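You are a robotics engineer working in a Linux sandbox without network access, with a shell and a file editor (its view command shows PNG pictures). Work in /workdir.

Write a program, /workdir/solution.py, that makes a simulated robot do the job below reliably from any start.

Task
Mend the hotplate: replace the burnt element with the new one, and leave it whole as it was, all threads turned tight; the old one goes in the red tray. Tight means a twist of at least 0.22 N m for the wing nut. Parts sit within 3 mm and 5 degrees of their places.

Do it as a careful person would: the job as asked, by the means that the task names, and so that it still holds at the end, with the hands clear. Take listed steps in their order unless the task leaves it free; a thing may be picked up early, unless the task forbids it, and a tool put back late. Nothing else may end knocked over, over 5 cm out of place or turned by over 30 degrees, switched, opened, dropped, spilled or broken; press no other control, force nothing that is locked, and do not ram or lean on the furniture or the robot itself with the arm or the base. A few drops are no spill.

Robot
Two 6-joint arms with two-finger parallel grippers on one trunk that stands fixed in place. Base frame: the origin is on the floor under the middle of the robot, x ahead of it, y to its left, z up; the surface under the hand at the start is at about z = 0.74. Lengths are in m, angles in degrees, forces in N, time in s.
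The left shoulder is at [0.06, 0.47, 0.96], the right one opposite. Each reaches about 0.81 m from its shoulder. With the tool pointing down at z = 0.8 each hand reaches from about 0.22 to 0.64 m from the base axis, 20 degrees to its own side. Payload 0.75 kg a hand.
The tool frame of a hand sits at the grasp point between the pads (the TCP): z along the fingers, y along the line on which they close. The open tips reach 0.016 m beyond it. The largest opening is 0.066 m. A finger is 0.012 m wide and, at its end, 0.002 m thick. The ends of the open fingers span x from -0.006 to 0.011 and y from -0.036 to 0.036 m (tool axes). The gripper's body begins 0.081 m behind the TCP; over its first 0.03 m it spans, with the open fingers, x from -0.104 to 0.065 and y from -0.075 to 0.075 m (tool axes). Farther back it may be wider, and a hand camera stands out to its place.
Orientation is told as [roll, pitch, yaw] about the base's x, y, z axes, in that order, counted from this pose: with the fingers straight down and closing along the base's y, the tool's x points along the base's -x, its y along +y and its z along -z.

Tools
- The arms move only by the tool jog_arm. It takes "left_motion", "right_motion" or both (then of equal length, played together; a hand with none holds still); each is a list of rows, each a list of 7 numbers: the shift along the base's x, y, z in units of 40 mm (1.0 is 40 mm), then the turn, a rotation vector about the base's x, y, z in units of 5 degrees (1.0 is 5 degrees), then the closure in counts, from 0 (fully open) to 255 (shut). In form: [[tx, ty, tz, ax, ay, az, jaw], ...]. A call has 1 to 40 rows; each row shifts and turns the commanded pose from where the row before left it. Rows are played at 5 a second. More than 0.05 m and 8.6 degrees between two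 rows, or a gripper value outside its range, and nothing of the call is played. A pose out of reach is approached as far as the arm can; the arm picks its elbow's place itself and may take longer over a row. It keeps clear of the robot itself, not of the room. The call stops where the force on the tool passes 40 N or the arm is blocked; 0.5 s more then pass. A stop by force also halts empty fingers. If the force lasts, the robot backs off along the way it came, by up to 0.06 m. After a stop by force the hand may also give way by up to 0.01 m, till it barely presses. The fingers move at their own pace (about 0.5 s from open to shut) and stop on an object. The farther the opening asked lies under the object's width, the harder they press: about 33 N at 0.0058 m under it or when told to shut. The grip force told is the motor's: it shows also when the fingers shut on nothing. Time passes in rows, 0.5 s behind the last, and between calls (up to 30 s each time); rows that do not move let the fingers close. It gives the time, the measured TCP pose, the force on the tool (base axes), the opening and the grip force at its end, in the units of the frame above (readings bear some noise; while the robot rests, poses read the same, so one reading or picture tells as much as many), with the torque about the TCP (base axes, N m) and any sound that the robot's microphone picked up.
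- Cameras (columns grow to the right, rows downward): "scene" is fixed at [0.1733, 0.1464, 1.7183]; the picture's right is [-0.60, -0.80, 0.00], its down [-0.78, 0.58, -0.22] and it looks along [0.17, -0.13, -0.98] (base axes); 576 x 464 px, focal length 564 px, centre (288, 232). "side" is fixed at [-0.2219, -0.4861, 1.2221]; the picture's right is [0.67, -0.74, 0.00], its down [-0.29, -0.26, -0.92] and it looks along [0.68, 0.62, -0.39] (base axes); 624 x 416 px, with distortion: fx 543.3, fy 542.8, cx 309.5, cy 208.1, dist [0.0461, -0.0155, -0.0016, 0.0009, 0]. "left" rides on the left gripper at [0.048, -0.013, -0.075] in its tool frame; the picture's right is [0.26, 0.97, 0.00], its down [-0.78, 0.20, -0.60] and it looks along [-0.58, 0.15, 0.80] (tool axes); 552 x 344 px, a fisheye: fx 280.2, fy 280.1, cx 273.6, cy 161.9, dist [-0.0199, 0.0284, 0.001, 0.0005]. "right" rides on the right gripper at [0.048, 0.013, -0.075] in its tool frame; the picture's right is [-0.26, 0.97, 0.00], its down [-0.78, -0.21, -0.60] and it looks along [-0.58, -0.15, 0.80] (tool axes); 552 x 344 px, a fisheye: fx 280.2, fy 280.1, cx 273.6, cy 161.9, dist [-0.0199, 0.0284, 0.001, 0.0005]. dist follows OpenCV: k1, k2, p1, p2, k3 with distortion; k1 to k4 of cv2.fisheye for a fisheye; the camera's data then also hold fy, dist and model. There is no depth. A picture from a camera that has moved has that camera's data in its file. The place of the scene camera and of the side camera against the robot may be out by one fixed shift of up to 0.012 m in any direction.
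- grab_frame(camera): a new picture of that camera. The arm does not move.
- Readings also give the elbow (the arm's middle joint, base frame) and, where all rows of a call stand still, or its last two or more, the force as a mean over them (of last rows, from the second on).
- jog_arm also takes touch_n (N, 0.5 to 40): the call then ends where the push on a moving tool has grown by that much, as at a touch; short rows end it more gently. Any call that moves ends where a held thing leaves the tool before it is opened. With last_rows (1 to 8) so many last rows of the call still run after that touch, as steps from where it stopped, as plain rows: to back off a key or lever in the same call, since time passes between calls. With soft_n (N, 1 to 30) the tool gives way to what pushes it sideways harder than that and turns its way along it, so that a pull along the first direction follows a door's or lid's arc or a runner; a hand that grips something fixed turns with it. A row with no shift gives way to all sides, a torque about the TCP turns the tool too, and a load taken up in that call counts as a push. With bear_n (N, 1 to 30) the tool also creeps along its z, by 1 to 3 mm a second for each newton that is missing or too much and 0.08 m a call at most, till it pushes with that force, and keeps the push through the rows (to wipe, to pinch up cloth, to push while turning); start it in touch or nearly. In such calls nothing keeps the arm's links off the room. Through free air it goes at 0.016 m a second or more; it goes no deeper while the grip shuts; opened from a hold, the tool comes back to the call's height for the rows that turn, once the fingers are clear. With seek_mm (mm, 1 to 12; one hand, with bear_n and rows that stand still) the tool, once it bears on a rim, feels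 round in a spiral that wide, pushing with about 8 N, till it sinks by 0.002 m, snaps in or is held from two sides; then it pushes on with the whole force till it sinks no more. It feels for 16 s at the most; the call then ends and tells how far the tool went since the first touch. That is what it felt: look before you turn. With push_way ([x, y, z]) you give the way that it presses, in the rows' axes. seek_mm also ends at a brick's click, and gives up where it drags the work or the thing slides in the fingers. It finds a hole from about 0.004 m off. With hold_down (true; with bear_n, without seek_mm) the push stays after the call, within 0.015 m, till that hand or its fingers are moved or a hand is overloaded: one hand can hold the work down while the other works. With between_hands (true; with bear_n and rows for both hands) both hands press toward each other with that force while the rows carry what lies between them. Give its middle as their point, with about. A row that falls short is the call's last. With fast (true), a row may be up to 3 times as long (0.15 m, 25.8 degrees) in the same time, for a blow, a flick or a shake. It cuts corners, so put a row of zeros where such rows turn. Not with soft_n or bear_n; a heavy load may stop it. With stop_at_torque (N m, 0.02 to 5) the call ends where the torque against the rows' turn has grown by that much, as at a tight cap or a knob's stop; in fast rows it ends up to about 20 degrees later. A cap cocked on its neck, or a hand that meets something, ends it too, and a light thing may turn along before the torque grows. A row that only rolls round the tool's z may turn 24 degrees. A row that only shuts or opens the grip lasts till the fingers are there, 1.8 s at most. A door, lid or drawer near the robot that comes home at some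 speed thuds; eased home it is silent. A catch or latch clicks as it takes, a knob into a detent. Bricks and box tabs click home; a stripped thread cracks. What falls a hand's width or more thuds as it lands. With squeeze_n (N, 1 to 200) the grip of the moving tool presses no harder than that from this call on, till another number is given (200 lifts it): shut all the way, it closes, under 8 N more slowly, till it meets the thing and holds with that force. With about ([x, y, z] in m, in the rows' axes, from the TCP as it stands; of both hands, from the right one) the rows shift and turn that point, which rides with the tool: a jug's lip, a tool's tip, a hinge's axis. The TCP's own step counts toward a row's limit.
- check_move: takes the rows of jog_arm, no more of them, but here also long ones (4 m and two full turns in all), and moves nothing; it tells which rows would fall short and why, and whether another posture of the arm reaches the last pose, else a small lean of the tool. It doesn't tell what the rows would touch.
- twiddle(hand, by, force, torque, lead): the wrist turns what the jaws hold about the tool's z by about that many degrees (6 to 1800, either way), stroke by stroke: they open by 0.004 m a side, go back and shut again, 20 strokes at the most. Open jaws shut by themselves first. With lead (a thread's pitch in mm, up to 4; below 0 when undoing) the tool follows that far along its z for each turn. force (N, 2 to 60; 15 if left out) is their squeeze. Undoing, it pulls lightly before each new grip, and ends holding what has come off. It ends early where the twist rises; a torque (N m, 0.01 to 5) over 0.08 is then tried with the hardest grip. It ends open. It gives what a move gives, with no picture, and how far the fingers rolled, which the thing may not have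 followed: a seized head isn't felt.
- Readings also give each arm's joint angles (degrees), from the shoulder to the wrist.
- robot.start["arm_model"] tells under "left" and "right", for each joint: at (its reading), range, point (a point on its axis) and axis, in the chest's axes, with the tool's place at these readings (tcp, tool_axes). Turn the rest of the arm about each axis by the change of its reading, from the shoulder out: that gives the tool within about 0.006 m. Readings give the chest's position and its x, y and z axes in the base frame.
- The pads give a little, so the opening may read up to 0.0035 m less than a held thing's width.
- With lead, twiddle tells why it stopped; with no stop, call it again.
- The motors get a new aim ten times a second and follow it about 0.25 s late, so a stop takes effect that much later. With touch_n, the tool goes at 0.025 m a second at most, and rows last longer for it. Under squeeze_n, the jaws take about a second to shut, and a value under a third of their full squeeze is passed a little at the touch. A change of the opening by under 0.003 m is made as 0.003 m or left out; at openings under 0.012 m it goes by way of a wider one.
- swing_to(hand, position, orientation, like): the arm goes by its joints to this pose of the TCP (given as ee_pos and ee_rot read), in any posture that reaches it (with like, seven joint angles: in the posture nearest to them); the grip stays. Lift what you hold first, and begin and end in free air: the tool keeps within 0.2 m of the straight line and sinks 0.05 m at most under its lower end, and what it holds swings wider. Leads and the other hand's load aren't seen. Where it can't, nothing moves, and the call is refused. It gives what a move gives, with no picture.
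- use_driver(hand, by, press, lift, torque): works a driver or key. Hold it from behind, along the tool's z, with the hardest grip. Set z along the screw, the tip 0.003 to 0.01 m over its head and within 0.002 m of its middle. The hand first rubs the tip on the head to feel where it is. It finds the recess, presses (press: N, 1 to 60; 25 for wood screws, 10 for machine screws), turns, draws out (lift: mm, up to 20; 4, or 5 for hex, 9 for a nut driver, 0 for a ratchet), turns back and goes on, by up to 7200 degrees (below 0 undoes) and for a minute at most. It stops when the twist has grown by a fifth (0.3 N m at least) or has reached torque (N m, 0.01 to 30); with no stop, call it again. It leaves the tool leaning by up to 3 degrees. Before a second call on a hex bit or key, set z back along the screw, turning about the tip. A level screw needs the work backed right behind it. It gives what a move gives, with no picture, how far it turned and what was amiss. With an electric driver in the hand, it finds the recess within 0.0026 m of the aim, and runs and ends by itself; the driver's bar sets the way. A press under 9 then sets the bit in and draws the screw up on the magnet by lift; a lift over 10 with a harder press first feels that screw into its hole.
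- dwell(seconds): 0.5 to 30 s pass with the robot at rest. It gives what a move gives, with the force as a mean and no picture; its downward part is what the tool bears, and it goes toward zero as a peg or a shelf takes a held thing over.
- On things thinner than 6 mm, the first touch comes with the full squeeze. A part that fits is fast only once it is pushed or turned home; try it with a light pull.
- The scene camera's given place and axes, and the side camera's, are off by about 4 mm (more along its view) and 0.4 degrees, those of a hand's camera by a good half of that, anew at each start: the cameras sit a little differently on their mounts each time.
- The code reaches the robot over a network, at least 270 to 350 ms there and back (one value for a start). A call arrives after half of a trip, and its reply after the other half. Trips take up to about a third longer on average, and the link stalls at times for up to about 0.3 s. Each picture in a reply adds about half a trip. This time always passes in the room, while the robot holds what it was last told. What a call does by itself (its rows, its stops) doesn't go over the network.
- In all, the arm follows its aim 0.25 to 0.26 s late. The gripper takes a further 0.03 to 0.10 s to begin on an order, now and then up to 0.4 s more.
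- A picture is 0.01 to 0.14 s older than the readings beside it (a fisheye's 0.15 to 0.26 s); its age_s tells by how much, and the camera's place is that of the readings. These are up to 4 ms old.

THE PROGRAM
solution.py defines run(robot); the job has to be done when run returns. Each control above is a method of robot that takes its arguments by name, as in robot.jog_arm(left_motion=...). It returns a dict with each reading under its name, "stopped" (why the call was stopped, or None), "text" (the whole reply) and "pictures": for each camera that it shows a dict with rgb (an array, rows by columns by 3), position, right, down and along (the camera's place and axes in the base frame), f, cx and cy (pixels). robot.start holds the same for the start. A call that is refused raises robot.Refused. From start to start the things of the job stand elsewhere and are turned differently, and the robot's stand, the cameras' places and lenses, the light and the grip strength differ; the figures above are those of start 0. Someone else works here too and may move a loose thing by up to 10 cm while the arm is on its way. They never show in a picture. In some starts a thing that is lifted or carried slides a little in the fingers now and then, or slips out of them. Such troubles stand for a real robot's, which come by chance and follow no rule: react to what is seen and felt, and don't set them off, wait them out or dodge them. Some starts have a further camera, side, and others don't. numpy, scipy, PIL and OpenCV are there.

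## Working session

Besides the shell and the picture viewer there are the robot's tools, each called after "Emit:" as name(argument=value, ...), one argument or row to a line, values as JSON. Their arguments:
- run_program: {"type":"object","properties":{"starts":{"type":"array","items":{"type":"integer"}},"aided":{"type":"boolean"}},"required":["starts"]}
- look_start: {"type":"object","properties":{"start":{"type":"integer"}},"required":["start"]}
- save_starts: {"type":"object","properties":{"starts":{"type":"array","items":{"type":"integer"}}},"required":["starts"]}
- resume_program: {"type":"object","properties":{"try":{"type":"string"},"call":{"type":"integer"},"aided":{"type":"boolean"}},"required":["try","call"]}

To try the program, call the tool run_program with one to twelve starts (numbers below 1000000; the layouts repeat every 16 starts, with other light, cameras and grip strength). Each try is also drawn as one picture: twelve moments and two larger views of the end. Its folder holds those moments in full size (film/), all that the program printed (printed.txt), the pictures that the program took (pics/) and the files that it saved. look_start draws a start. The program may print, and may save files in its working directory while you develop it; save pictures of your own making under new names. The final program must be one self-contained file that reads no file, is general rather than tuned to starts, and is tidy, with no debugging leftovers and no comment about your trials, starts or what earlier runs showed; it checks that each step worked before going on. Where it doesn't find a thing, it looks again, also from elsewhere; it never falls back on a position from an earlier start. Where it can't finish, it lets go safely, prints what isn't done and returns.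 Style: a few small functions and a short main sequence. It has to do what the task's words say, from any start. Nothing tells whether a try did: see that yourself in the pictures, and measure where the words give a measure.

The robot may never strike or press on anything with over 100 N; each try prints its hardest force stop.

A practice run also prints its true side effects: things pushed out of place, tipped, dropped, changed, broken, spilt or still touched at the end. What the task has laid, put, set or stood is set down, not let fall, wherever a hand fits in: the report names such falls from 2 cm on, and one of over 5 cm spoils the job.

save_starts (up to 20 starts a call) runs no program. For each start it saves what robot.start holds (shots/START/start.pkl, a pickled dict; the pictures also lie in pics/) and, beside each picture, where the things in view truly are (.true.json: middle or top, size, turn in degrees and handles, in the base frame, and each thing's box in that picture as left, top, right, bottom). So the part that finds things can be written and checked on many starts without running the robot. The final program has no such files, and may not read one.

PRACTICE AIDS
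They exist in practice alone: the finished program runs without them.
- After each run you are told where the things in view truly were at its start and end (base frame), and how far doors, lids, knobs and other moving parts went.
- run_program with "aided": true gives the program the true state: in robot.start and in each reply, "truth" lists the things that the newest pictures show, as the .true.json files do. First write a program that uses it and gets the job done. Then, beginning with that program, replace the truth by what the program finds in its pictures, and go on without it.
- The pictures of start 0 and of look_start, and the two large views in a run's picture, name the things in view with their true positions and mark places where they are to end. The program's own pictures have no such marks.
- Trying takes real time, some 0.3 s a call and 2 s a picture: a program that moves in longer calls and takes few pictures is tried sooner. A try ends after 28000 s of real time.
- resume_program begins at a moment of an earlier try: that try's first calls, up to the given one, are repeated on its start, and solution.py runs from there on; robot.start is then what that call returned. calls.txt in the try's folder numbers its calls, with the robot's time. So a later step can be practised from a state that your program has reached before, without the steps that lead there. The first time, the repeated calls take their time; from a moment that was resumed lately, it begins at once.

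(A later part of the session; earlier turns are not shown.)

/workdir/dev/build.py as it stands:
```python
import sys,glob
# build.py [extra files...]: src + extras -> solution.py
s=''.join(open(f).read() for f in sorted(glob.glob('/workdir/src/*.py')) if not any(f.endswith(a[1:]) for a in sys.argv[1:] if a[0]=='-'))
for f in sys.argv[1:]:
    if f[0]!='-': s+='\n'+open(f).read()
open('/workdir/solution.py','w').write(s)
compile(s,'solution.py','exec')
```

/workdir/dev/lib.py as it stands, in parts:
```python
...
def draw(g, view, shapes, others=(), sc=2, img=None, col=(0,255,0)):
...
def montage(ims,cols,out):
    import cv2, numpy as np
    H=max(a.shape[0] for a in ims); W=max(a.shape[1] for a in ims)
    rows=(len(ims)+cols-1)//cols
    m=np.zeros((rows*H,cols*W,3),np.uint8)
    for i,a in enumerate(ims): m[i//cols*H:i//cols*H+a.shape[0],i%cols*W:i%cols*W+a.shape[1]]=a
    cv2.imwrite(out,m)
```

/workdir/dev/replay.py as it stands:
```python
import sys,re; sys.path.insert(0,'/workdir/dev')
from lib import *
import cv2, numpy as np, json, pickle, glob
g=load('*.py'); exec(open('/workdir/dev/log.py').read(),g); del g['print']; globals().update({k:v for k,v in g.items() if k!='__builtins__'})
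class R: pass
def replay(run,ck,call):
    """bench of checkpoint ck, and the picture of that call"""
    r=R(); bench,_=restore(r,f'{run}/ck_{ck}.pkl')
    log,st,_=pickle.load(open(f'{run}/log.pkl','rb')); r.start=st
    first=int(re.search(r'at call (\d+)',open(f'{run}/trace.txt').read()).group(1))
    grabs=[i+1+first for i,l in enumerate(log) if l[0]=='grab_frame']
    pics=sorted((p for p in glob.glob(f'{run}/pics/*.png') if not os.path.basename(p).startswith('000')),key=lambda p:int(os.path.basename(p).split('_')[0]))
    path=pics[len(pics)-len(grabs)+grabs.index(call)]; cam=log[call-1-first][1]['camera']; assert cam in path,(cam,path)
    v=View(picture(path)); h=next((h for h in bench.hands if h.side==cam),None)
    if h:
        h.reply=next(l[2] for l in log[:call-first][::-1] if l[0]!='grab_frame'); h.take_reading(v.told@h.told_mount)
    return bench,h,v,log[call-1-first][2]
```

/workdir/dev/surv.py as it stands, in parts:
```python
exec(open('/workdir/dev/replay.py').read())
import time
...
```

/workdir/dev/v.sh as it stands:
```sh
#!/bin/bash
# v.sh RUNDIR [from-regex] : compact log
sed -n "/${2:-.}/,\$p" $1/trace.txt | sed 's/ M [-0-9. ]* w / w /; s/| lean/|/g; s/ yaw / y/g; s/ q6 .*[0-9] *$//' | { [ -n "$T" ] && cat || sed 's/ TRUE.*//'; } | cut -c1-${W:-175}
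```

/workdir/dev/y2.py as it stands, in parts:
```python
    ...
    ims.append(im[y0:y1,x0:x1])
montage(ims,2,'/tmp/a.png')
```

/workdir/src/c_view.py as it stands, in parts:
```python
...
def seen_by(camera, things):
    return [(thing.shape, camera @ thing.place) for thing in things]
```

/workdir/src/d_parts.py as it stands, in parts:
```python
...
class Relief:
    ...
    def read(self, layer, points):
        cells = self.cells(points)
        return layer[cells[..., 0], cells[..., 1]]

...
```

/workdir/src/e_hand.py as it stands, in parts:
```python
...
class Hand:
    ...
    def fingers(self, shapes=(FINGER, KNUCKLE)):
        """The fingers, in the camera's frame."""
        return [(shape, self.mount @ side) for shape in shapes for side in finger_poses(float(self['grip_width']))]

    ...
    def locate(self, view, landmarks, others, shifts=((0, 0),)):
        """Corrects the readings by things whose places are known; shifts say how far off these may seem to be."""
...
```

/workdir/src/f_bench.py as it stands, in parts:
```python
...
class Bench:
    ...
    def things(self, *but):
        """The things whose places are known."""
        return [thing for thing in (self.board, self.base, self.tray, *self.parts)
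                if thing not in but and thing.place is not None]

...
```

Emit:
resume_program(
  try="018_start2",
  call=699,
  aided=true,
)

```text
start 2: the program ran to its end; ended at 1581 s after 173 calls; force stops 0; side effects: none; picture: runs/019_start2/film.png
truly, at the start (base frame, m): new element middle [0.355, 0.017, 0.774], turned -74.0 degrees; plate cover middle [0.39, 0.23, 0.808], turned -90.0 degrees; wing nut middle [0.39, 0.298, 0.806], turned -90.0 degrees; wing nut middle [0.39, 0.162, 0.806], turned -90.0 degrees; burnt element middle [0.359, 0.23, 0.788], turned -90.0 degrees; hot tray top [0.37, -0.137, 0.756], turned -90.0 degrees; red tray middle [0.37, -0.137, 0.767], turned -90.0 degrees; hotplate middle [0.37, 0.23, 0.783], turned -90.0 degrees; repair board middle [0.35, 0.23, 0.754], turned -90.0 degrees; hotplate leaflet middle [0.667, 0.219, 0.873], turned -91.0 degrees
truly, at the end (base frame, m): new element middle [0.359, 0.231, 0.788], turned -91.0 degrees; plate cover middle [0.391, 0.23, 0.808], turned -91.0 degrees; wing nut middle [0.39, 0.298, 0.806], turned 24.0 degrees; wing nut middle [0.389, 0.162, 0.806], turned 8.0 degrees; burnt element middle [0.37, -0.137, 0.768], turned -90.0 degrees; hot tray top [0.37, -0.137, 0.756], turned -90.0 degrees; hotplate middle [0.37, 0.23, 0.783], turned -91.0 degrees; repair board middle [0.35, 0.23, 0.754], turned -90.0 degrees; red tray middle [0.37, -0.137, 0.767], turned -90.0 degrees
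LEFT UNDONE [] real 1466s cpu 14s
```

```bash
cd /workdir; T=1 W=230 dev/v.sh runs/019_start2 | grep -v " loc \| go miss" | head -70
```

```text
== checkpoint 8 at call 699
== screw_on right wing nut  real 1073s cpu 1s
  plan right wing nut left w15 cost 19.6 from (-102.6 40.0 28.7 | 1.9 3.7 y-102.8) to (-29.3 149.9 20.5 | -3.5 -2.0 y30.3) last False 1.0s
     #703 find right wing nut True 0.72/144/n42 d 42.6 132.9 8.3 65.0 62.1 -28.4 at (-60.0 172.2 16.5 | 25.0 -51.5 y24.7) on None TRUE [([0.391, 0.298, 0.806], 25.0, 0), ([0.342, 0.396, 0.76], -155.0, 90)]
  plan right wing nut left w36 cost 30.0 from (-55.3 162.4 26.5 | 7.7 -15.9 y115.9) to (-46.2 187.5 18.3 | 36.4 -14.5 y-6.2) last False 0.9s
     #706 find right wing nut True 0.84/132/n1 d 7.6 3.3 -9.2 1.6 -1.5 -1.3 at (-52.5 175.5 7.3 | -23.9 52.1 y-153.8) on None TRUE [([0.391, 0.298, 0.806], 25.0, 0), ([0.342, 0.396, 0.76], -155.0, 90)]
     #708 find right wing nut True 0.71/126/n1 d -0.7 -0.1 -0.1 0.1 -0.8 -0.0 at (-53.2 175.3 7.2 | -23.9 52.1 y-154.7) on None TRUE [([0.391, 0.298, 0.806], 25.0, 0), ([0.342, 0.396, 0.76], -155.0, 90)]
[1281.0 #712] settled 4 miss -0.4 0.3 0.2 -0.1 -0.1 -0.2 (-48.2 165.0 19.3 | 7.5 -16.2 y114.8) F -4.4 2.7 -0.6 w 54.0
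[1285.3 #715] forced 3 left 5.7 (-47.1 164.6 17.0 | 7.5 -16.2 y115.2) F -4.5 1.7 8.3 w 53.6
[1288.7 #717] gripped (-47.0 163.7 17.3 | 7.4 -16.1 y115.3) F 4.8 -3.8 3.2 w 35.9
     #719 held right wing nut slide 2.0 0.78/130/n1 off 1.6 -0.8 -0.3 -0.1 -0.7 -0.7 at (-54.6 176.6 19.1 | -24.6 51.7 y-149.9) TRUE [([0.391, 0.298, 0.806], 25.0, 0), ([0.341, 0.397, 0.771], -155.0, 91)]
     #722 held right wing nut slide 2.2 0.78/130/n1 off 1.8 -0.8 -0.5 -0.2 -0.8 -0.9 at (-48.2 189.1 27.3 | -28.8 -0.1 y-179.8) TRUE [([0.391, 0.298, 0.806], 25.0, 0), ([0.338, 0.42, 0.79], 89.0, 29)]
     #724 held right wing nut slide 2.3 0.74/130/n1 off 1.9 -0.9 -0.7 -0.3 -0.8 -1.0 at (-49.9 189.8 10.6 | -28.5 -0.3 y-179.9) TRUE [([0.391, 0.298, 0.806], 25.0, 0), ([0.336, 0.421, 0.773], 89.0, 29)]
[1301.1 #724] settled 0 miss 1.0 0.4 -1.6 -0.2 -0.1 0.1 (-47.0 186.6 24.9 | 36.8 -17.1 y-7.4) F -7.2 1.5 4.2 w 35.5
[1306.0 #727] forced 3 left 4.7 (-45.6 186.8 18.0 | 36.6 -16.9 y-7.6) F -4.0 1.2 12.5 w 35.5
     #731 find right wing nut True 0.67/140/n58 d 1.8 0.1 -0.1 -1.2 29.2 -1.4 at (-47.1 190.2 3.9 | -0.8 1.3 y179.2) on None TRUE [([0.391, 0.298, 0.806], 25.0, 0), ([0.344, 0.421, 0.763], 89.0, 0)]
  plan right wing nut left w37 cost 0.0 from (-47.4 190.7 25.9 | -0.8 1.3 y-0.8) to (-0.0 -68.0 72.7 | -0.0 0.0 y-45.0) last True 0.1s
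     #734 find right wing nut True 0.96/131/n1 d -0.5 0.2 -3.6 1.0 1.4 -0.2 at (-47.6 190.4 0.3 | 0.7 0.3 y179.0) on None TRUE [([0.391, 0.298, 0.806], 25.0, 0), ([0.344, 0.421, 0.763], 89.0, 0)]
     #736 find right wing nut True 0.85/130/n1 d 0.3 -0.4 -1.0 0.4 0.1 -0.1 at (-47.3 190.0 -0.7 | 0.8 -0.1 y178.9) on None TRUE [([0.391, 0.298, 0.806], 25.0, 0), ([0.344, 0.421, 0.763], 89.0, 0)]
[1326.0 #738] settled 2 miss -0.3 -0.2 -0.5 0.2 -0.8 0.0 (-46.6 190.1 21.9 | 1.6 0.1 y-1.1) F 0.6 -1.6 1.7 w 53.6
[1328.1 #739] gripped (-47.0 190.3 21.7 | 1.7 0.1 y-1.1) F 0.7 0.5 3.3 w 36.6
     #741 held right wing nut slide 0.5 0.73/129/n1 off 0.1 0.4 0.3 -0.1 0.4 -0.4 at (-51.4 191.1 10.5 | 2.1 -0.2 y179.2) TRUE [([0.391, 0.298, 0.806], 25.0, 0), ([0.34, 0.422, 0.774], 89.0, 1)]
     #744 held right wing nut slide 0.6 0.79/131/n1 off 0.2 0.5 -0.2 0.3 0.1 0.0 at (0.5 -68.9 86.3 | -0.2 0.6 y134.5) TRUE [([0.391, 0.298, 0.806], 25.0, 0), ([0.39, 0.162, 0.851], 44.0, 1)]
     #746 held right wing nut slide 1.1 0.89/131/n1 off 0.6 0.4 -0.8 1.0 0.4 0.5 at (0.4 -68.2 69.2 | 0.5 0.3 y134.5) TRUE [([0.391, 0.298, 0.806], 25.0, 0), ([0.391, 0.162, 0.833], 45.0, 1)]
[1345.3 #750] settled 4 miss 0.4 0.2 0.3 -0.1 -0.2 -0.0 (-0.3 -68.6 86.0 | 0.1 -1.0 y-44.5) F 1.6 -1.6 -6.3 w 36.6
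[1354.3 #756] forced 6 left -1.0 (0.1 -68.1 78.8 | 0.6 -1.9 y-44.4) F -3.3 4.4 2.5 w 36.6
[1363.5 #762] forced 6 left 2.6 (0.3 -68.8 71.8 | -0.3 -0.9 y-44.4) F 0.1 0.2 14.5 w 36.6
     #764 held right wing nut slide 0.9 0.91/130/n1 off 0.3 0.4 -0.4 1.2 1.3 0.3 at (-0.4 -68.2 50.0 | 0.5 -0.3 y135.4) TRUE [([0.391, 0.298, 0.806], 25.0, 0), ([0.39, 0.162, 0.814], 45.0, 0)]
     #767 find right wing nut True 0.93/133/n1 d 0.0 0.0 -0.1 0.0 0.0 0.7 at (-0.0 -68.0 50.6 | 0.0 0.0 y135.7) on hotplate TRUE [([0.391, 0.298, 0.806], 25.0, 0), ([0.39, 0.162, 0.814], 45.0, 0)]
     #770 find right wing nut True 0.91/134/n1 d 0.0 0.0 -0.1 0.0 0.0 -0.1 at (-0.0 -68.0 50.5 | 0.0 0.0 y135.5) on hotplate TRUE [([0.391, 0.298, 0.806], 25.0, 0), ([0.39, 0.162, 0.814], 45.0, 0)]
     #772 find right wing nut True 0.88/132/n1 d 0.0 0.0 -0.2 0.0 0.0 0.0 at (-0.0 -68.0 50.3 | 0.0 0.0 y135.6) on hotplate TRUE [([0.391, 0.298, 0.806], 25.0, 0), ([0.39, 0.162, 0.814], 45.0, 0)]
[1381.4 #774] settled 1 miss -0.4 -0.1 -1.8 0.2 0.1 0.5 (0.4 -67.9 72.6 | -0.1 0.2 y45.0) F 2.8 -2.4 2.8 w 51.8
[1383.6 #775] gripped (0.3 -67.5 71.8 | -0.3 0.0 y45.0) F 1.5 -0.8 3.0 w 14.4
[1386.7 #776] stroke (0.0 -68.3 71.0 | -0.4 0.1 y-133.1) F -1.0 0.3 7.4 w 14.4
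     #778 find right wing nut True 0.88/128/n1 d 0.0 0.0 -0.1 0.0 0.0 2.6 at (-0.0 -68.0 49.7 | 0.0 0.0 y-40.2) on hotplate TRUE [([0.391, 0.298, 0.806], 25.0, 0), ([0.39, 0.162, 0.813], -130.0, 0)]
[1394.8 #780] settled 1 miss 0.7 0.2 0.7 -0.2 -0.1 -0.1 (-0.7 -68.2 69.5 | 0.1 -0.2 y50.0) F -1.7 2.0 -5.5 w 51.4
[1396.8 #781] gripped (-0.5 -69.0 70.1 | -0.0 -0.1 y50.0) F 2.9 -3.8 -2.6 w 14.8
[1399.9 #782] stroke (1.2 -67.4 69.5 | -0.1 -0.1 y-132.1) F 6.0 -5.1 0.6 w 14.8
     #784 find right wing nut True 0.89/129/n1 d 0.0 0.0 -0.1 0.0 0.0 1.1 at (-0.0 -68.0 49.0 | 0.0 0.0 y138.3) on hotplate TRUE [([0.391, 0.298, 0.806], 25.0, 0), ([0.39, 0.162, 0.813], 48.0, 0)]
[1410.3 #788] settled 3 miss -0.6 -0.4 2.2 0.4 0.5 1.2 (0.6 -67.6 67.3 | -0.5 0.4 y47.1) F 6.9 -6.0 -0.8 w 51.8
[1412.3 #789] gripped (0.1 -67.9 67.3 | -0.7 0.4 y46.8) F 4.9 -5.0 -0.7 w 14.8
[1415.3 #790] stroke (-0.4 -68.6 66.7 | -0.7 0.2 y-133.5) F -1.1 2.1 -0.4 w 14.8
     #792 find right wing nut True 0.89/128/n1 d 0.0 0.0 -0.0 0.0 0.0 0.8 at (-0.0 -68.0 48.3 | 0.0 0.0 y-42.0) on hotplate TRUE [([0.391, 0.298, 0.806], 25.0, 0), ([0.39, 0.162, 0.812], -132.0, 0)]
[1424.9 #796] settled 3 miss -0.6 0.5 -0.3 0.3 0.2 0.2 (0.6 -68.5 69.1 | -0.2 0.3 y47.8) F 1.8 -2.1 3.8 w 51.8
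[1426.9 #797] gripped (0.2 -68.2 68.7 | -0.3 0.3 y47.8) F 3.0 -3.2 10.8 w 14.8
[1430.0 #798] stroke (0.3 -67.8 68.3 | -0.3 0.1 y-132.8) F 2.4 -0.8 2.7 w 14.8
     #800 find right wing nut True 0.93/128/n1 d 0.0 0.0 -0.1 0.0 0.0 0.3 at (-0.0 -68.0 47.6 | 0.0 0.0 y137.5) on hotplate TRUE [([0.391, 0.298, 0.806], 25.0, 0), ([0.39, 0.162, 0.812], 47.0, 0)]
[1436.7 #802] settled 1 miss 0.5 -0.5 0.2 -0.1 0.1 0.1 (-0.5 -67.5 68.0 | -0.1 -0.1 y47.4) F -4.5 3.4 2.1 w 51.8
[1438.9 #803] gripped (0.4 -68.2 68.0 | -0.3 0.0 y47.4) F -5.1 4.6 2.2 w 14.8
[1441.9 #804] stroke (0.5 -68.2 67.5 | -0.2 -0.1 y-132.6) F -4.5 2.9 2.1 w 14.8
     #806 find right wing nut True 0.87/128/n1 d 0.0 0.0 0.0 0.0 0.0 0.5 at (-0.0 -68.0 47.0 | 0.0 0.0 y-42.3) on hotplate TRUE [([0.391, 0.298, 0.806], 25.0, 0), ([0.39, 0.162, 0.811], -133.0, 0)]
[1449.7 #808] settled 1 miss -0.7 0.5 0.2 -0.1 0.2 0.8 (0.7 -68.5 67.3 | -0.2 -0.1 y46.9) F 0.7 -0.9 -4.1 w 51.8
[1451.7 #809] gripped (0.4 -68.4 67.5 | -0.2 -0.1 y46.6) F 6.5 -6.4 -0.1 w 14.8
[1454.8 #810] stroke (0.3 -68.4 67.0 | -0.4 -0.1 y-133.6) F 6.0 -5.3 -0.6 w 14.8
     #812 find right wing nut True 0.87/128/n1 d 0.0 0.0 0.0 0.0 0.0 0.6 at (-0.0 -68.0 46.4 | 0.0 0.0 y137.8) on hotplate TRUE [([0.391, 0.298, 0.806], 25.0, 0), ([0.39, 0.162, 0.81], 48.0, 0)]
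[1464.7 #816] settled 3 miss -0.4 0.2 -0.7 0.3 0.2 0.1 (0.4 -68.2 67.6 | -0.2 0.3 y47.7) F 2.8 -3.1 0.1 w 51.8
[1466.8 #817] gripped (0.4 -68.1 67.6 | -0.2 0.3 y47.8) F 0.3 -1.1 0.6 w 14.8
[1469.8 #818] stroke (0.5 -67.5 66.9 | -0.1 0.2 y-132.4) F 4.4 -4.6 1.4 w 14.8
     #820 find right wing nut True 0.95/129/n1 d 0.0 0.0 0.0 0.0 0.0 0.8 at (-0.0 -68.0 45.8 | 0.0 0.0 y-42.0) on hotplate TRUE [([0.391, 0.298, 0.806], 25.0, 0), ([0.39, 0.162, 0.81], -132.0, 0)]
[1477.3 #822] settled 1 miss -0.9 -0.0 -0.5 0.4 0.2 0.2 (0.9 -68.0 66.8 | -0.2 0.4 y47.8) F -0.5 0.1 -0.4 w 51.8
[1479.3 #823] gripped (0.6 -67.9 66.9 | -0.1 0.3 y47.8) F -4.1 4.7 1.0 w 14.8
[1482.3 #824] stroke (0.3 -68.1 66.4 | -0.1 0.2 y-132.9) F -7.1 5.7 -1.6 w 14.8
     #826 find right wing nut True 0.88/128/n1 d 0.0 0.0 -0.0 0.0 0.0 0.4 at (-0.0 -68.0 45.2 | 0.0 0.0 y137.6) on hotplate TRUE [([0.391, 0.298, 0.806], 25.0, 0), ([0.39, 0.162, 0.809], 47.0, 0)]
[1489.2 #828] settled 1 miss 0.1 0.1 -0.5 0.1 0.1 -0.1 (-0.1 -68.1 66.2 | -0.1 0.1 y47.8) F 2.2 -1.9 3.1 w 51.8
[1491.6 #829] gripped (-0.0 -68.1 64.2 | -0.0 0.0 y47.9) F 2.3 -1.6 5.6 w 14.8
[1494.7 #830] stroke (0.1 -67.8 63.8 | -0.0 0.0 y-132.2) F -0.9 0.0 0.4 w 14.8
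     #832 find right wing nut True 0.92/124/n1 d 0.0 0.0 0.0 0.0 0.0 0.7 at (-0.0 -68.0 44.5 | 0.0 0.0 y-42.2) on hotplate TRUE [([0.39, 0.298, 0.806], 25.0, 0), ([0.389, 0.162, 0.808], -132.0, 0)]
[1501.7 #834] settled 1 miss -0.7 0.1 0.2 -0.1 -0.2 0.1 (0.7 -68.1 64.9 | 0.1 -0.1 y47.7) F -2.2 1.3 -3.9 w 51.8
[1503.8 #835] gripped (0.7 -67.9 65.1 | 0.1 -0.3 y47.6) F -0.3 0.4 -1.1 w 14.8
[1509.6 #836] stroke (-0.1 -68.8 64.9 | 0.0 -0.2 y-132.7) F -2.9 3.2 -1.7 w 14.8
```

```bash
cd /workdir && python3 dev/build.py dev/log.py dev/trace.py
```

```text
(no output)
```

Emit:
run_program(
  starts=[15,16,17,18,19,20,21,22,23,24,25,26],
  aided=true,
)

```text
start 15: the program ran to its end; ended at 955 s after 418 calls; force stops 0; side effects: none; picture: runs/020_start15/film.png
truly, at the start (base frame, m): new element middle [0.342, -0.097, 0.772], turned -94.0 degrees; plate cover middle [0.44, 0.13, 0.808], turned -90.0 degrees; wing nut middle [0.44, 0.198, 0.806], turned -90.0 degrees; wing nut middle [0.44, 0.062, 0.806], turned -90.0 degrees; burnt element middle [0.409, 0.13, 0.788], turned -90.0 degrees; hot tray top [0.42, -0.237, 0.756], turned -90.0 degrees; red tray middle [0.42, -0.237, 0.767], turned -90.0 degrees; hotplate middle [0.42, 0.13, 0.783], turned -90.0 degrees; repair board middle [0.4, 0.13, 0.754], turned -90.0 degrees; hotplate leaflet middle [0.697, 0.055, 0.873], turned -89.0 degrees
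truly, at the end (base frame, m): new element middle [0.343, -0.097, 0.772], turned -94.0 degrees; plate cover middle [0.43, 0.421, 0.769], turned -90.0 degrees; wing nut middle [0.432, 0.278, 0.763], turned 61.0 degrees; wing nut middle [0.372, 0.279, 0.763], turned -89.0 degrees; burnt element middle [0.41, 0.13, 0.788], turned -90.0 degrees; hot tray top [0.42, -0.237, 0.756], turned -90.0 degrees; red tray middle [0.42, -0.237, 0.767], turned -90.0 degrees; hotplate middle [0.421, 0.13, 0.783], turned -90.0 degrees; repair board middle [0.4, 0.13, 0.754], turned -90.0 degrees
Trouble: the left camera does not see the burnt element.
Trouble: the left camera does not see the burnt element.
Trouble: the left camera does not see the burnt element.
Trouble: the left camera does not see the burnt element.
Trouble: the left camera does not see the burnt element.
Trouble: the left camera does not see the burnt element.
Trouble: the left camera does not see the burnt element.
Trouble: the left camera does not see the burnt element.
LEFT UNDONE [('take_out', 'burnt element'), ('put_in', 'new element'), ('discard', 'burnt element'), ('put_in', 'cover'), ('screw_on', 'left wing nut'), ('screw_on', 'right wing nut'), ('check_on', 'burnt element')] real 1325s cpu 144s

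start 16: the program ran to its end; ended at 1658 s after 852 calls; force stops 0; side effects: none; picture: runs/020_start16/film.png
truly, at the start (base frame, m): new element middle [0.373, -0.037, 0.774], turned -80.0 degrees; plate cover middle [0.39, 0.18, 0.808], turned -90.0 degrees; wing nut middle [0.39, 0.248, 0.806], turned -90.0 degrees; wing nut middle [0.39, 0.112, 0.806], turned -90.0 degrees; burnt element middle [0.359, 0.18, 0.788], turned -90.0 degrees; hot tray top [0.37, -0.187, 0.756], turned -90.0 degrees; hotplate middle [0.37, 0.18, 0.783], turned -90.0 degrees; red tray middle [0.37, -0.187, 0.767], turned -90.0 degrees; repair board middle [0.35, 0.18, 0.754], turned -90.0 degrees; hotplate leaflet middle [0.648, 0.064, 0.873], turned -91.0 degrees
truly, at the end (base frame, m): new element middle [0.36, 0.179, 0.788], turned -90.0 degrees; plate cover middle [0.392, 0.179, 0.808], turned -90.0 degrees; wing nut middle [0.391, 0.248, 0.806], turned 39.0 degrees; wing nut middle [0.391, 0.112, 0.806], turned -113.0 degrees; burnt element middle [0.371, -0.186, 0.768], turned -90.0 degrees; hot tray top [0.371, -0.187, 0.756], turned -90.0 degrees; hotplate middle [0.371, 0.18, 0.783], turned -90.0 degrees; red tray middle [0.371, -0.187, 0.767], turned -90.0 degrees; repair board middle [0.351, 0.18, 0.754], turned -90.0 degrees
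Trouble: the left camera does not see the burnt element.
Trouble: the left camera does not see the burnt element.
Trouble: the left camera does not see the burnt element.
Trouble: the left camera does not see the burnt element.
LEFT UNDONE [] real 2114s cpu 136s

start 17: the program ran to its end; ended at 941 s after 444 calls; force stops 0; side effects: none; picture: runs/020_start17/film.png
truly, at the start (base frame, m): new element middle [0.389, -0.09, 0.774], turned -90.0 degrees; plate cover middle [0.39, 0.13, 0.808], turned -90.0 degrees; wing nut middle [0.39, 0.198, 0.806], turned -90.0 degrees; wing nut middle [0.39, 0.062, 0.806], turned -90.0 degrees; burnt element middle [0.359, 0.13, 0.788], turned -90.0 degrees; hot tray top [0.37, -0.237, 0.756], turned -90.0 degrees; red tray middle [0.37, -0.237, 0.767], turned -90.0 degrees; hotplate middle [0.37, 0.13, 0.783], turned -90.0 degrees; repair board middle [0.35, 0.13, 0.754], turned -90.0 degrees; hotplate leaflet middle [0.677, 0.077, 0.873], turned -94.0 degrees
truly, at the end (base frame, m): new element middle [0.389, -0.09, 0.774], turned -90.0 degrees; plate cover middle [0.386, 0.421, 0.769], turned -91.0 degrees; wing nut middle [0.383, 0.279, 0.763], turned -89.0 degrees; wing nut middle [0.324, 0.28, 0.763], turned -90.0 degrees; burnt element middle [0.358, 0.131, 0.788], turned -90.0 degrees; hot tray top [0.37, -0.237, 0.756], turned -90.0 degrees; red tray middle [0.37, -0.237, 0.767], turned -90.0 degrees; hotplate middle [0.369, 0.131, 0.783], turned -90.0 degrees; repair board middle [0.35, 0.13, 0.754], turned -90.0 degrees
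Trouble: the left wing nut does not come off.
Trouble: the left camera does not see the burnt element.
Trouble: the left camera does not see the burnt element.
Trouble: the left camera does not see the burnt element.
Trouble: the left camera does not see the burnt element.
Trouble: the left camera does not see the burnt element.
Trouble: the left camera does not see the burnt element.
Trouble: the left camera does not see the burnt element.
Trouble: the left camera does not see the burnt element.
LEFT UNDONE [('take_out', 'burnt element'), ('put_in', 'new element'), ('discard', 'burnt element'), ('put_in', 'cover'), ('screw_on', 'left wing nut'), ('screw_on', 'right wing nut'), ('check_on', 'burnt element')] real 1317s cpu 149s

start 18: the program ran to its end; ended at 885 s after 413 calls; force stops 0; side effects: none; picture: runs/020_start18/film.png
truly, at the start (base frame, m): new element middle [0.355, 0.017, 0.774], turned -74.0 degrees; plate cover middle [0.39, 0.23, 0.808], turned -90.0 degrees; wing nut middle [0.39, 0.298, 0.806], turned -90.0 degrees; wing nut middle [0.39, 0.162, 0.806], turned -90.0 degrees; burnt element middle [0.359, 0.23, 0.788], turned -90.0 degrees; hot tray top [0.37, -0.137, 0.756], turned -90.0 degrees; red tray middle [0.37, -0.137, 0.767], turned -90.0 degrees; hotplate middle [0.37, 0.23, 0.783], turned -90.0 degrees; repair board middle [0.35, 0.23, 0.754], turned -90.0 degrees; hotplate leaflet middle [0.667, 0.219, 0.873], turned -91.0 degrees
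truly, at the end (base frame, m): new element middle [0.356, 0.017, 0.774], turned -74.0 degrees; plate cover middle [0.386, 0.518, 0.769], turned -75.0 degrees; wing nut middle [0.387, 0.379, 0.763], turned 75.0 degrees; wing nut middle [0.327, 0.379, 0.763], turned -90.0 degrees; burnt element middle [0.36, 0.23, 0.788], turned -90.0 degrees; hot tray top [0.37, -0.137, 0.756], turned -90.0 degrees; hotplate middle [0.371, 0.23, 0.783], turned -90.0 degrees; repair board middle [0.35, 0.23, 0.754], turned -90.0 degrees; red tray middle [0.37, -0.137, 0.767], turned -90.0 degrees
Trouble: the left camera does not see the burnt element.
Trouble: the left camera does not see the burnt element.
Trouble: the left camera does not see the burnt element.
Trouble: the left camera does not see the burnt element.
Trouble: the left camera does not see the burnt element.
Trouble: the left camera does not see the burnt element.
Trouble: the left camera does not see the burnt element.
Trouble: the left camera does not see the burnt element.
LEFT UNDONE [('take_out', 'burnt element'), ('put_in', 'new element'), ('discard', 'burnt element'), ('put_in', 'cover'), ('screw_on', 'left wing nut'), ('screw_on', 'right wing nut'), ('check_on', 'burnt element')] real 1280s cpu 141s

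start 19: the program ran to its end; ended at 874 s after 422 calls; force stops 0; side effects: none; picture: runs/020_start19/film.png
truly, at the start (base frame, m): new element middle [0.389, -0.04, 0.774], turned -90.0 degrees; plate cover middle [0.39, 0.18, 0.808], turned -90.0 degrees; wing nut middle [0.39, 0.248, 0.806], turned -90.0 degrees; wing nut middle [0.39, 0.112, 0.806], turned -90.0 degrees; burnt element middle [0.359, 0.18, 0.788], turned -90.0 degrees; hot tray top [0.37, -0.187, 0.756], turned -90.0 degrees; red tray middle [0.37, -0.187, 0.767], turned -90.0 degrees; hotplate middle [0.37, 0.18, 0.783], turned -90.0 degrees; repair board middle [0.35, 0.18, 0.754], turned -90.0 degrees; hotplate leaflet middle [0.66, 0.099, 0.873], turned -92.0 degrees
truly, at the end (base frame, m): new element middle [0.389, -0.04, 0.774], turned -90.0 degrees; plate cover middle [0.381, 0.471, 0.769], turned -90.0 degrees; wing nut middle [0.382, 0.331, 0.763], turned 60.0 degrees; wing nut middle [0.323, 0.33, 0.763], turned -90.0 degrees; burnt element middle [0.359, 0.18, 0.788], turned -90.0 degrees; hot tray top [0.37, -0.187, 0.756], turned -90.0 degrees; red tray middle [0.37, -0.187, 0.767], turned -90.0 degrees; hotplate middle [0.37, 0.18, 0.783], turned -90.0 degrees; repair board middle [0.35, 0.18, 0.754], turned -90.0 degrees
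Trouble: the left camera does not see the burnt element.
Trouble: the left camera does not see the burnt element.
Trouble: the left camera does not see the burnt element.
Trouble: the left camera does not see the burnt element.
Trouble: the left camera does not see the burnt element.
Trouble: the left camera does not see the burnt element.
Trouble: the left camera does not see the burnt element.
Trouble: the left camera does not see the burnt element.
LEFT UNDONE [('take_out', 'burnt element'), ('put_in', 'new element'), ('discard', 'burnt element'), ('put_in', 'cover'), ('screw_on', 'left wing nut'), ('screw_on', 'right wing nut'), ('check_on', 'burnt element')] real 1220s cpu 123s

start 20: the program ran to its end; ended at 926 s after 418 calls; force stops 0; side effects: none; picture: runs/020_start20/film.png
truly, at the start (base frame, m): new element middle [0.389, -0.09, 0.774], turned -90.0 degrees; plate cover middle [0.39, 0.13, 0.808], turned -90.0 degrees; wing nut middle [0.39, 0.198, 0.806], turned -90.0 degrees; wing nut middle [0.39, 0.062, 0.806], turned -90.0 degrees; burnt element middle [0.359, 0.13, 0.788], turned -90.0 degrees; hot tray top [0.37, -0.237, 0.756], turned -90.0 degrees; red tray middle [0.37, -0.237, 0.767], turned -90.0 degrees; hotplate middle [0.37, 0.13, 0.783], turned -90.0 degrees; repair board middle [0.35, 0.13, 0.754], turned -90.0 degrees; hotplate leaflet middle [0.67, 0.124, 0.873], turned -93.0 degrees
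truly, at the end (base frame, m): new element middle [0.389, -0.09, 0.774], turned -90.0 degrees; plate cover middle [0.38, 0.419, 0.769], turned -90.0 degrees; wing nut middle [0.382, 0.278, 0.763], turned 61.0 degrees; wing nut middle [0.32, 0.279, 0.763], turned -89.0 degrees; burnt element middle [0.359, 0.131, 0.788], turned -90.0 degrees; hot tray top [0.37, -0.237, 0.756], turned -90.0 degrees; red tray middle [0.37, -0.237, 0.767], turned -90.0 degrees; hotplate middle [0.37, 0.131, 0.783], turned -90.0 degrees; repair board middle [0.35, 0.13, 0.754], turned -90.0 degrees
Trouble: the left camera does not see the burnt element.
Trouble: the left camera does not see the burnt element.
Trouble: the left camera does not see the burnt element.
Trouble: the left camera does not see the burnt element.
Trouble: the left camera does not see the burnt element.
Trouble: the left camera does not see the burnt element.
Trouble: the left camera does not see the burnt element.
Trouble: the left camera does not see the burnt element.
LEFT UNDONE [('take_out', 'burnt element'), ('put_in', 'new element'), ('discard', 'burnt element'), ('put_in', 'cover'), ('screw_on', 'left wing nut'), ('screw_on', 'right wing nut'), ('check_on', 'burnt element')] real 1290s cpu 147s

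start 21: the program ran to its end; ended at 1696 s after 913 calls; force stops 0; side effects: none; picture: runs/020_start21/film.png
truly, at the start (base frame, m): new element middle [0.333, -0.061, 0.764], turned -7.0 degrees; plate cover middle [0.44, 0.13, 0.808], turned -90.0 degrees; wing nut middle [0.44, 0.198, 0.806], turned -90.0 degrees; wing nut middle [0.44, 0.062, 0.806], turned -90.0 degrees; burnt element middle [0.409, 0.13, 0.788], turned -90.0 degrees; hot tray top [0.42, -0.237, 0.756], turned -90.0 degrees; red tray middle [0.42, -0.237, 0.767], turned -90.0 degrees; hotplate middle [0.42, 0.13, 0.783], turned -90.0 degrees; repair board middle [0.4, 0.13, 0.754], turned -90.0 degrees; hotplate leaflet middle [0.721, 0.074, 0.873], turned -84.0 degrees
truly, at the end (base frame, m): new element middle [0.411, 0.128, 0.788], turned -91.0 degrees; plate cover middle [0.442, 0.128, 0.808], turned -90.0 degrees; wing nut middle [0.441, 0.197, 0.806], turned 19.0 degrees; wing nut middle [0.441, 0.061, 0.806], turned -168.0 degrees; burnt element middle [0.42, -0.236, 0.768], turned -90.0 degrees; hot tray top [0.421, -0.238, 0.756], turned -90.0 degrees; red tray middle [0.421, -0.238, 0.767], turned -90.0 degrees; repair board middle [0.401, 0.129, 0.754], turned -90.0 degrees; hotplate middle [0.421, 0.129, 0.783], turned -90.0 degrees
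Trouble: the left camera does not see the burnt element.
Trouble: the left camera does not see the burnt element.
Trouble: the left camera does not see the burnt element.
LEFT UNDONE [] real 2140s cpu 124s

start 22: the program ran to its end; ended at 924 s after 432 calls; force stops 0; side effects: none; picture: runs/020_start22/film.png
truly, at the start (base frame, m): new element middle [0.471, -0.05, 0.771], turned 104.0 degrees; plate cover middle [0.44, 0.13, 0.808], turned -90.0 degrees; wing nut middle [0.44, 0.198, 0.806], turned -90.0 degrees; wing nut middle [0.44, 0.062, 0.806], turned -90.0 degrees; burnt element middle [0.409, 0.13, 0.788], turned -90.0 degrees; hot tray top [0.42, -0.237, 0.756], turned -90.0 degrees; hotplate middle [0.42, 0.13, 0.783], turned -90.0 degrees; repair board middle [0.4, 0.13, 0.754], turned -90.0 degrees; red tray middle [0.42, -0.237, 0.767], turned -90.0 degrees; hotplate leaflet middle [0.711, 0.135, 0.873], turned -87.0 degrees
truly, at the end (base frame, m): new element middle [0.471, -0.05, 0.771], turned 104.0 degrees; plate cover middle [0.433, 0.42, 0.769], turned -90.0 degrees; wing nut middle [0.432, 0.28, 0.763], turned 61.0 degrees; wing nut middle [0.372, 0.282, 0.763], turned -89.0 degrees; burnt element middle [0.409, 0.13, 0.788], turned -90.0 degrees; hot tray top [0.42, -0.237, 0.756], turned -90.0 degrees; red tray middle [0.42, -0.237, 0.767], turned -90.0 degrees; hotplate middle [0.42, 0.131, 0.783], turned -90.0 degrees; repair board middle [0.4, 0.13, 0.754], turned -90.0 degrees
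Trouble: the left camera does not see the burnt element.
Trouble: the left camera does not see the burnt element.
Trouble: the left camera does not see the burnt element.
Trouble: the left camera does not see the burnt element.
Trouble: the left camera does not see the burnt element.
Trouble: the left camera does not see the burnt element.
Trouble: the left camera does not see the burnt element.
Trouble: the left camera does not see the burnt element.
LEFT UNDONE [('take_out', 'burnt element'), ('put_in', 'new element'), ('discard', 'burnt element'), ('put_in', 'cover'), ('screw_on', 'left wing nut'), ('screw_on', 'right wing nut'), ('check_on', 'burnt element')] real 1278s cpu 146s

start 23: the program ran to its end; ended at 959 s after 448 calls; force stops 0; side effects: none; picture: runs/020_start23/film.png
truly, at the start (base frame, m): new element middle [0.387, -0.053, 0.771], turned -78.0 degrees; plate cover middle [0.39, 0.13, 0.808], turned -90.0 degrees; wing nut middle [0.39, 0.198, 0.806], turned -90.0 degrees; wing nut middle [0.39, 0.062, 0.806], turned -90.0 degrees; burnt element middle [0.359, 0.13, 0.788], turned -90.0 degrees; hot tray top [0.37, -0.237, 0.756], turned -90.0 degrees; hotplate middle [0.37, 0.13, 0.783], turned -90.0 degrees; repair board middle [0.35, 0.13, 0.754], turned -90.0 degrees; red tray middle [0.37, -0.237, 0.767], turned -90.0 degrees; hotplate leaflet middle [0.647, 0.114, 0.873], turned -96.0 degrees
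truly, at the end (base frame, m): new element middle [0.387, -0.053, 0.771], turned -78.0 degrees; plate cover middle [0.383, 0.42, 0.769], turned -90.0 degrees; wing nut middle [0.383, 0.279, 0.763], turned -90.0 degrees; wing nut middle [0.324, 0.28, 0.763], turned -90.0 degrees; burnt element middle [0.358, 0.131, 0.788], turned -90.0 degrees; hot tray top [0.37, -0.237, 0.756], turned -90.0 degrees; red tray middle [0.37, -0.237, 0.767], turned -90.0 degrees; hotplate middle [0.369, 0.131, 0.783], turned -90.0 degrees; repair board middle [0.35, 0.13, 0.754], turned -90.0 degrees
Trouble: the left wing nut does not come off.
Trouble: the left camera does not see the burnt element.
Trouble: the left camera does not see the burnt element.
Trouble: the left camera does not see the burnt element.
Trouble: the left camera does not see the burnt element.
Trouble: the left camera does not see the burnt element.
Trouble: the left camera does not see the burnt element.
Trouble: the left camera does not see the burnt element.
Trouble: the left camera does not see the burnt element.
LEFT UNDONE [('take_out', 'burnt element'), ('put_in', 'new element'), ('discard', 'burnt element'), ('put_in', 'cover'), ('screw_on', 'left wing nut'), ('screw_on', 'right wing nut'), ('check_on', 'burnt element')] real 1349s cpu 151s

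start 24: the program ran to its end; ended at 1450 s after 771 calls; force stops 0; side effects: none; picture: runs/020_start24/film.png
truly, at the start (base frame, m): new element middle [0.496, 0.012, 0.77], turned -86.0 degrees; plate cover middle [0.49, 0.18, 0.808], turned -90.0 degrees; wing nut middle [0.49, 0.248, 0.806], turned -90.0 degrees; wing nut middle [0.49, 0.112, 0.806], turned -90.0 degrees; burnt element middle [0.459, 0.18, 0.788], turned -90.0 degrees; hot tray top [0.47, -0.187, 0.756], turned -90.0 degrees; hotplate middle [0.47, 0.18, 0.783], turned -90.0 degrees; repair board middle [0.45, 0.18, 0.754], turned -90.0 degrees; red tray middle [0.47, -0.187, 0.767], turned -90.0 degrees
truly, at the end (base frame, m): new element middle [0.46, 0.179, 0.788], turned -91.0 degrees; plate cover middle [0.492, 0.18, 0.808], turned -90.0 degrees; wing nut middle [0.491, 0.248, 0.806], turned 23.0 degrees; wing nut middle [0.491, 0.112, 0.806], turned -125.0 degrees; burnt element middle [0.471, -0.186, 0.768], turned -90.0 degrees; hot tray top [0.471, -0.187, 0.756], turned -90.0 degrees; repair board middle [0.451, 0.18, 0.754], turned -90.0 degrees; hotplate middle [0.471, 0.18, 0.783], turned -90.0 degrees; red tray middle [0.471, -0.187, 0.767], turned -90.0 degrees
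LEFT UNDONE [] real 1761s cpu 58s

start 25: the program ran to its end; ended at 1803 s after 936 calls; force stops 0; side effects: none; picture: runs/020_start25/film.png
truly, at the start (base frame, m): new element middle [0.439, -0.14, 0.774], turned -90.0 degrees; plate cover middle [0.44, 0.08, 0.808], turned -90.0 degrees; wing nut middle [0.44, 0.148, 0.806], turned -90.0 degrees; wing nut middle [0.44, 0.012, 0.806], turned -90.0 degrees; burnt element middle [0.409, 0.08, 0.788], turned -90.0 degrees; hot tray top [0.42, -0.287, 0.756], turned -90.0 degrees; hotplate middle [0.42, 0.08, 0.783], turned -90.0 degrees; repair board middle [0.4, 0.08, 0.754], turned -90.0 degrees; red tray middle [0.42, -0.287, 0.767], turned -90.0 degrees
truly, at the end (base frame, m): new element middle [0.407, 0.081, 0.788], turned -89.0 degrees; plate cover middle [0.438, 0.081, 0.808], turned -90.0 degrees; wing nut middle [0.437, 0.149, 0.806], turned -129.0 degrees; wing nut middle [0.439, 0.013, 0.806], turned 146.0 degrees; burnt element middle [0.419, -0.287, 0.768], turned -90.0 degrees; hot tray top [0.42, -0.287, 0.756], turned -90.0 degrees; red tray middle [0.42, -0.287, 0.767], turned -90.0 degrees; hotplate middle [0.418, 0.081, 0.783], turned -89.0 degrees; repair board middle [0.4, 0.08, 0.754], turned -90.0 degrees
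Trouble: the left wing nut does not come off.
Trouble: the left camera does not see the burnt element.
Trouble: the left camera does not see the burnt element.
Trouble: the new element does not sit right.
LEFT UNDONE [] real 2237s cpu 120s

start 26: the program ran to its end; ended at 1952 s after 952 calls; force stops 0; side effects: none; picture: runs/020_start26/film.png
truly, at the start (base frame, m): new element middle [0.353, -0.092, 0.77], turned -77.0 degrees; plate cover middle [0.44, 0.08, 0.808], turned -90.0 degrees; wing nut middle [0.44, 0.148, 0.806], turned -90.0 degrees; wing nut middle [0.44, 0.012, 0.806], turned -90.0 degrees; burnt element middle [0.409, 0.08, 0.788], turned -90.0 degrees; hot tray top [0.42, -0.287, 0.756], turned -90.0 degrees; hotplate middle [0.42, 0.08, 0.783], turned -90.0 degrees; repair board middle [0.4, 0.08, 0.754], turned -90.0 degrees; red tray middle [0.42, -0.287, 0.767], turned -90.0 degrees; hotplate leaflet middle [0.688, -0.023, 0.873], turned -89.0 degrees
truly, at the end (base frame, m): new element middle [0.411, 0.079, 0.788], turned -89.0 degrees; plate cover middle [0.442, 0.078, 0.808], turned -90.0 degrees; wing nut middle [0.441, 0.146, 0.806], turned -131.0 degrees; wing nut middle [0.442, 0.01, 0.806], turned -165.0 degrees; burnt element middle [0.423, -0.286, 0.768], turned -90.0 degrees; hot tray top [0.421, -0.288, 0.756], turned -90.0 degrees; red tray middle [0.421, -0.288, 0.767], turned -90.0 degrees; repair board middle [0.401, 0.079, 0.754], turned -90.0 degrees; hotplate middle [0.422, 0.078, 0.783], turned -90.0 degrees
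Trouble: the left wing nut does not come off.
Trouble: the left camera does not see the burnt element.
Trouble: the left camera does not see the burnt element.
Trouble: the left camera does not see the burnt element.
Trouble: the left camera does not see the burnt element.
Trouble: the left camera does not see the burnt element.
Trouble: the left camera does not see the burnt element.
Trouble: the left camera does not see the burnt element.
LEFT UNDONE [] real 2414s cpu 184s
```

```bash
cd /workdir && W=200 dev/v.sh runs/020_start19 'take_out' | head -24; grep checkpoint runs/020_start19/trace.txt; echo; W=200 dev/v.sh runs/018_start3 'take_out' | head -12
```

```text
== take_out burnt element  real 669s cpu 19s
  plan burnt element left w37 cost 7.6 from (-102.5 0.0 50.0 | -0.0 0.0 y-0.0) to (-53.0 -142.3 32.1 | -4.6 -1.2 y-165.2) last False 0.4s
  plan burnt element left w37 cost 7.6 from (-102.5 0.0 50.0 | -0.0 0.0 y-0.0) to (-53.0 -142.3 32.1 | -4.6 -1.2 y-165.2) last False 0.4s
[587.1 #315] left go miss 0.7 0.7 -10.1 1.0 1.3 -0.1 (-74.7 41.9 185.5 | -1.3 1.0 y-44.8) F -5.1 6.2 -2.5 w 66.0
     #316 loc left hotplate 0.87/321/n1 d 0.3 -0.2 -0.6 -0.0 -0.1 -0.1
     #316 find burnt element True 0.60/794/n16 d 1.2 1.6 1.3 0.3 -1.2 1.1 at (1.2 1.5 1.3 | -1.2 -0.3 y1.1) on hotplate
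  plan burnt element left w37 cost 7.6 from (-102.2 -0.8 49.2 | -1.2 -0.3 y1.1) to (-53.0 -142.3 32.1 | -4.6 -1.2 y-165.2) last False 0.4s
[595.7 #318] left go miss -0.1 0.3 -3.0 0.1 0.2 0.3 (-103.0 -1.3 92.2 | -1.4 -0.2 y0.9) F 1.6 0.0 3.1 w 55.0
     #319 loc left hotplate 0.90/287/n1 d -0.9 -0.1 -0.0 0.1 0.0 -0.2
     #319 find burnt element True 0.51/776/n16 d -0.1 -1.1 -0.2 -0.7 -0.1 -0.5 at (1.1 0.5 1.2 | -1.2 0.3 y0.7) on hotplate
[602.3 #320] left go miss 0.1 1.3 -2.4 -0.2 -0.1 0.2 (-102.7 -1.6 58.3 | -1.1 0.2 y0.4) F 0.7 -1.0 4.8 w 55.0
     #321 loc left hotplate 0.88/277/n1 d -0.0 0.1 -0.0 0.0 0.0 0.0
     #321 find burnt element False 0.37/753/n16 d  at  on hotplate
Trouble: the left camera does not see the burnt element.
[611.0 #323] left go miss 0.1 -0.3 1.4 -0.3 -0.3 -0.1 (-103.5 0.6 84.3 | -0.9 0.0 y0.9) F -1.0 0.3 -6.3 w 55.0
[614.5 #324] left go miss 2.3 1.4 1.0 -0.0 -0.1 0.2 (-129.6 277.7 189.0 | 0.1 -0.0 y-0.7) F 4.2 -1.9 -2.4 w 55.0
     #325 find hotplate True 0.86/585/n1 d 0.2 -0.0 0.0 0.0 0.0 -0.0 at (399.8 172.9 752.0 | 0.0 0.0 y0.5) on None
     #325 find tray True 0.91/433/n1 d 0.1 0.1 0.0 0.0 0.0 0.0 at (-18.9 -363.8 0.0 | 0.0 0.0 y-0.1) on None
     #325 find board True 0.84/257/n1 d -0.2 0.0 0.0 0.0 0.0 0.1 at (-0.3 1.5 0.0 | 0.0 0.0 y-0.1) on None
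     #325 find burnt element True 0.74/808/n1 d -0.6 0.1 1.0 -0.6 -0.1 -1.8 at (0.6 0.5 2.2 | -1.3 1.0 y-1.2) on hotplate
     #325 find new element True 0.83/679/n1 d 0.2 0.2 0.1 0.3 -0.1 -0.1 at (26.3 -217.2 -12.8 | 4.3 -1.7 y-0.1) on None
     #325 find cover True 1.00/352/n1 d -1.5 4.9 1.8 0.1 -0.6 -0.3 at (-10.1 296.1 -37.2 | -0.3 0.2 y-0.5) on None
     #325 find left wing nut True 0.87/135/n1 d 2.0 4.7 1.4 -1.9 -7.4 -0.6 at (-7.2 157.0 1.0 | -6.9 1.8 y149.7) on None
     #325 find right wing nut True 0.83/141/n1 d -1.6 5.8 1.4 1.8 -5.8 -3.7 at (-67.2 156.1 1.4 | -5.2 -1.4 y-3.4) on None
== checkpoint 0 at call 0
== checkpoint 1 at call 131
== checkpoint 2 at call 269
== checkpoint 3 at call 313

== take_out burnt element  real 648s cpu 17s
  plan burnt element left w37 cost 6.7 from (-102.5 0.0 50.0 | -0.0 0.0 y-0.0) to (-60.1 -140.0 32.1 | -4.1 -2.4 y-150.2) last False 0.3s
  plan burnt element left w37 cost 6.7 from (-102.5 0.0 50.0 | -0.0 0.0 y-0.0) to (-60.1 -140.0 32.1 | -4.1 -2.4 y-150.2) last False 0.3s
[643.5 #349] left go miss -1.5 1.0 -12.2 1.1 1.1 -0.3 (-75.8 38.6 187.9 | -1.1 1.1 y-44.2) F -6.2 6.9 -2.1 w 66.1
     #350 loc left hotplate 0.89/301/n1 d -0.0 -1.0 0.0 -0.2 0.0 0.1
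     #350 find burnt element True 0.82/104/n1 d 0.1 0.2 -0.6 -0.1 0.1 0.4 at (0.1 0.2 -0.6 | 0.1 0.1 y0.4) on hotplate
  plan burnt element left w37 cost 6.7 from (-102.3 -0.4 49.6 | 0.1 0.1 y0.4) to (-60.1 -140.0 32.1 | -4.1 -2.4 y-150.2) last False 0.3s
[649.3 #352] left go miss -1.7 0.8 -3.2 0.1 0.1 -0.4 (-100.5 -1.2 92.8 | 0.0 0.2 y0.8) F 0.7 1.3 3.8 w 54.9
     #353 loc left hotplate 0.90/285/n1 d -0.1 1.2 0.1 0.1 0.0 -0.2
     #353 find burnt element True 0.75/118/n1 d 0.2 -0.1 -0.2 0.3 0.0 -0.4 at (0.2 0.1 -0.8 | 0.1 -0.2 y0.0) on hotplate
[652.4 #354] left go miss 0.2 0.3 -1.2 0.1 -0.1 -0.3 (-102.4 -0.5 56.6 | 0.3 -0.1 y0.3) F 1.2 0.0 3.5 w 54.9
     #355 loc left hotplate 0.90/274/n1 d 0.1 -0.4 0.2 0.0 -0.0 -0.0
```

```bash
cd /workdir && diff <(grep -A8 "^BASE = " src_old2/d_parts.py) <(grep -A8 "^BASE = " src/d_parts.py); cat > /tmp/t.py <<'E'
exec(open('/workdir/dev/replay.py').read())
ims=[]
for call in (316,321):
    b,h,v,rep=replay('runs/020_start19',3,call)
    h.locate(v,[b.base],b.things(b.base))
    im=draw(g,v,seen_by(h.camera,[b.burnt]),h.fingers()+seen_by(h.camera,[b.base]),sc=2)
    ims.append(im[20:560,200:900])
montage(ims,2,'/tmp/a.png')
E
python3 /tmp/t.py
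```

```text
4c4,5
<               ('mirror', lathe([(80, 8), (80, 38)], sides=48))]
---
>               ('mirror', lathe([(80, 8), (80, 29)], sides=48))]
>              + [('mirror', piece) for piece in tube([(x, y, 34) for x, y in arc(76.5, 165, 17)], 4)]
9d9
<               + [('hole', lathe([(4.8, 42.6), (4.8, 42.7)], y=y / MM, sides=32)) for y in STUD_Y])
```

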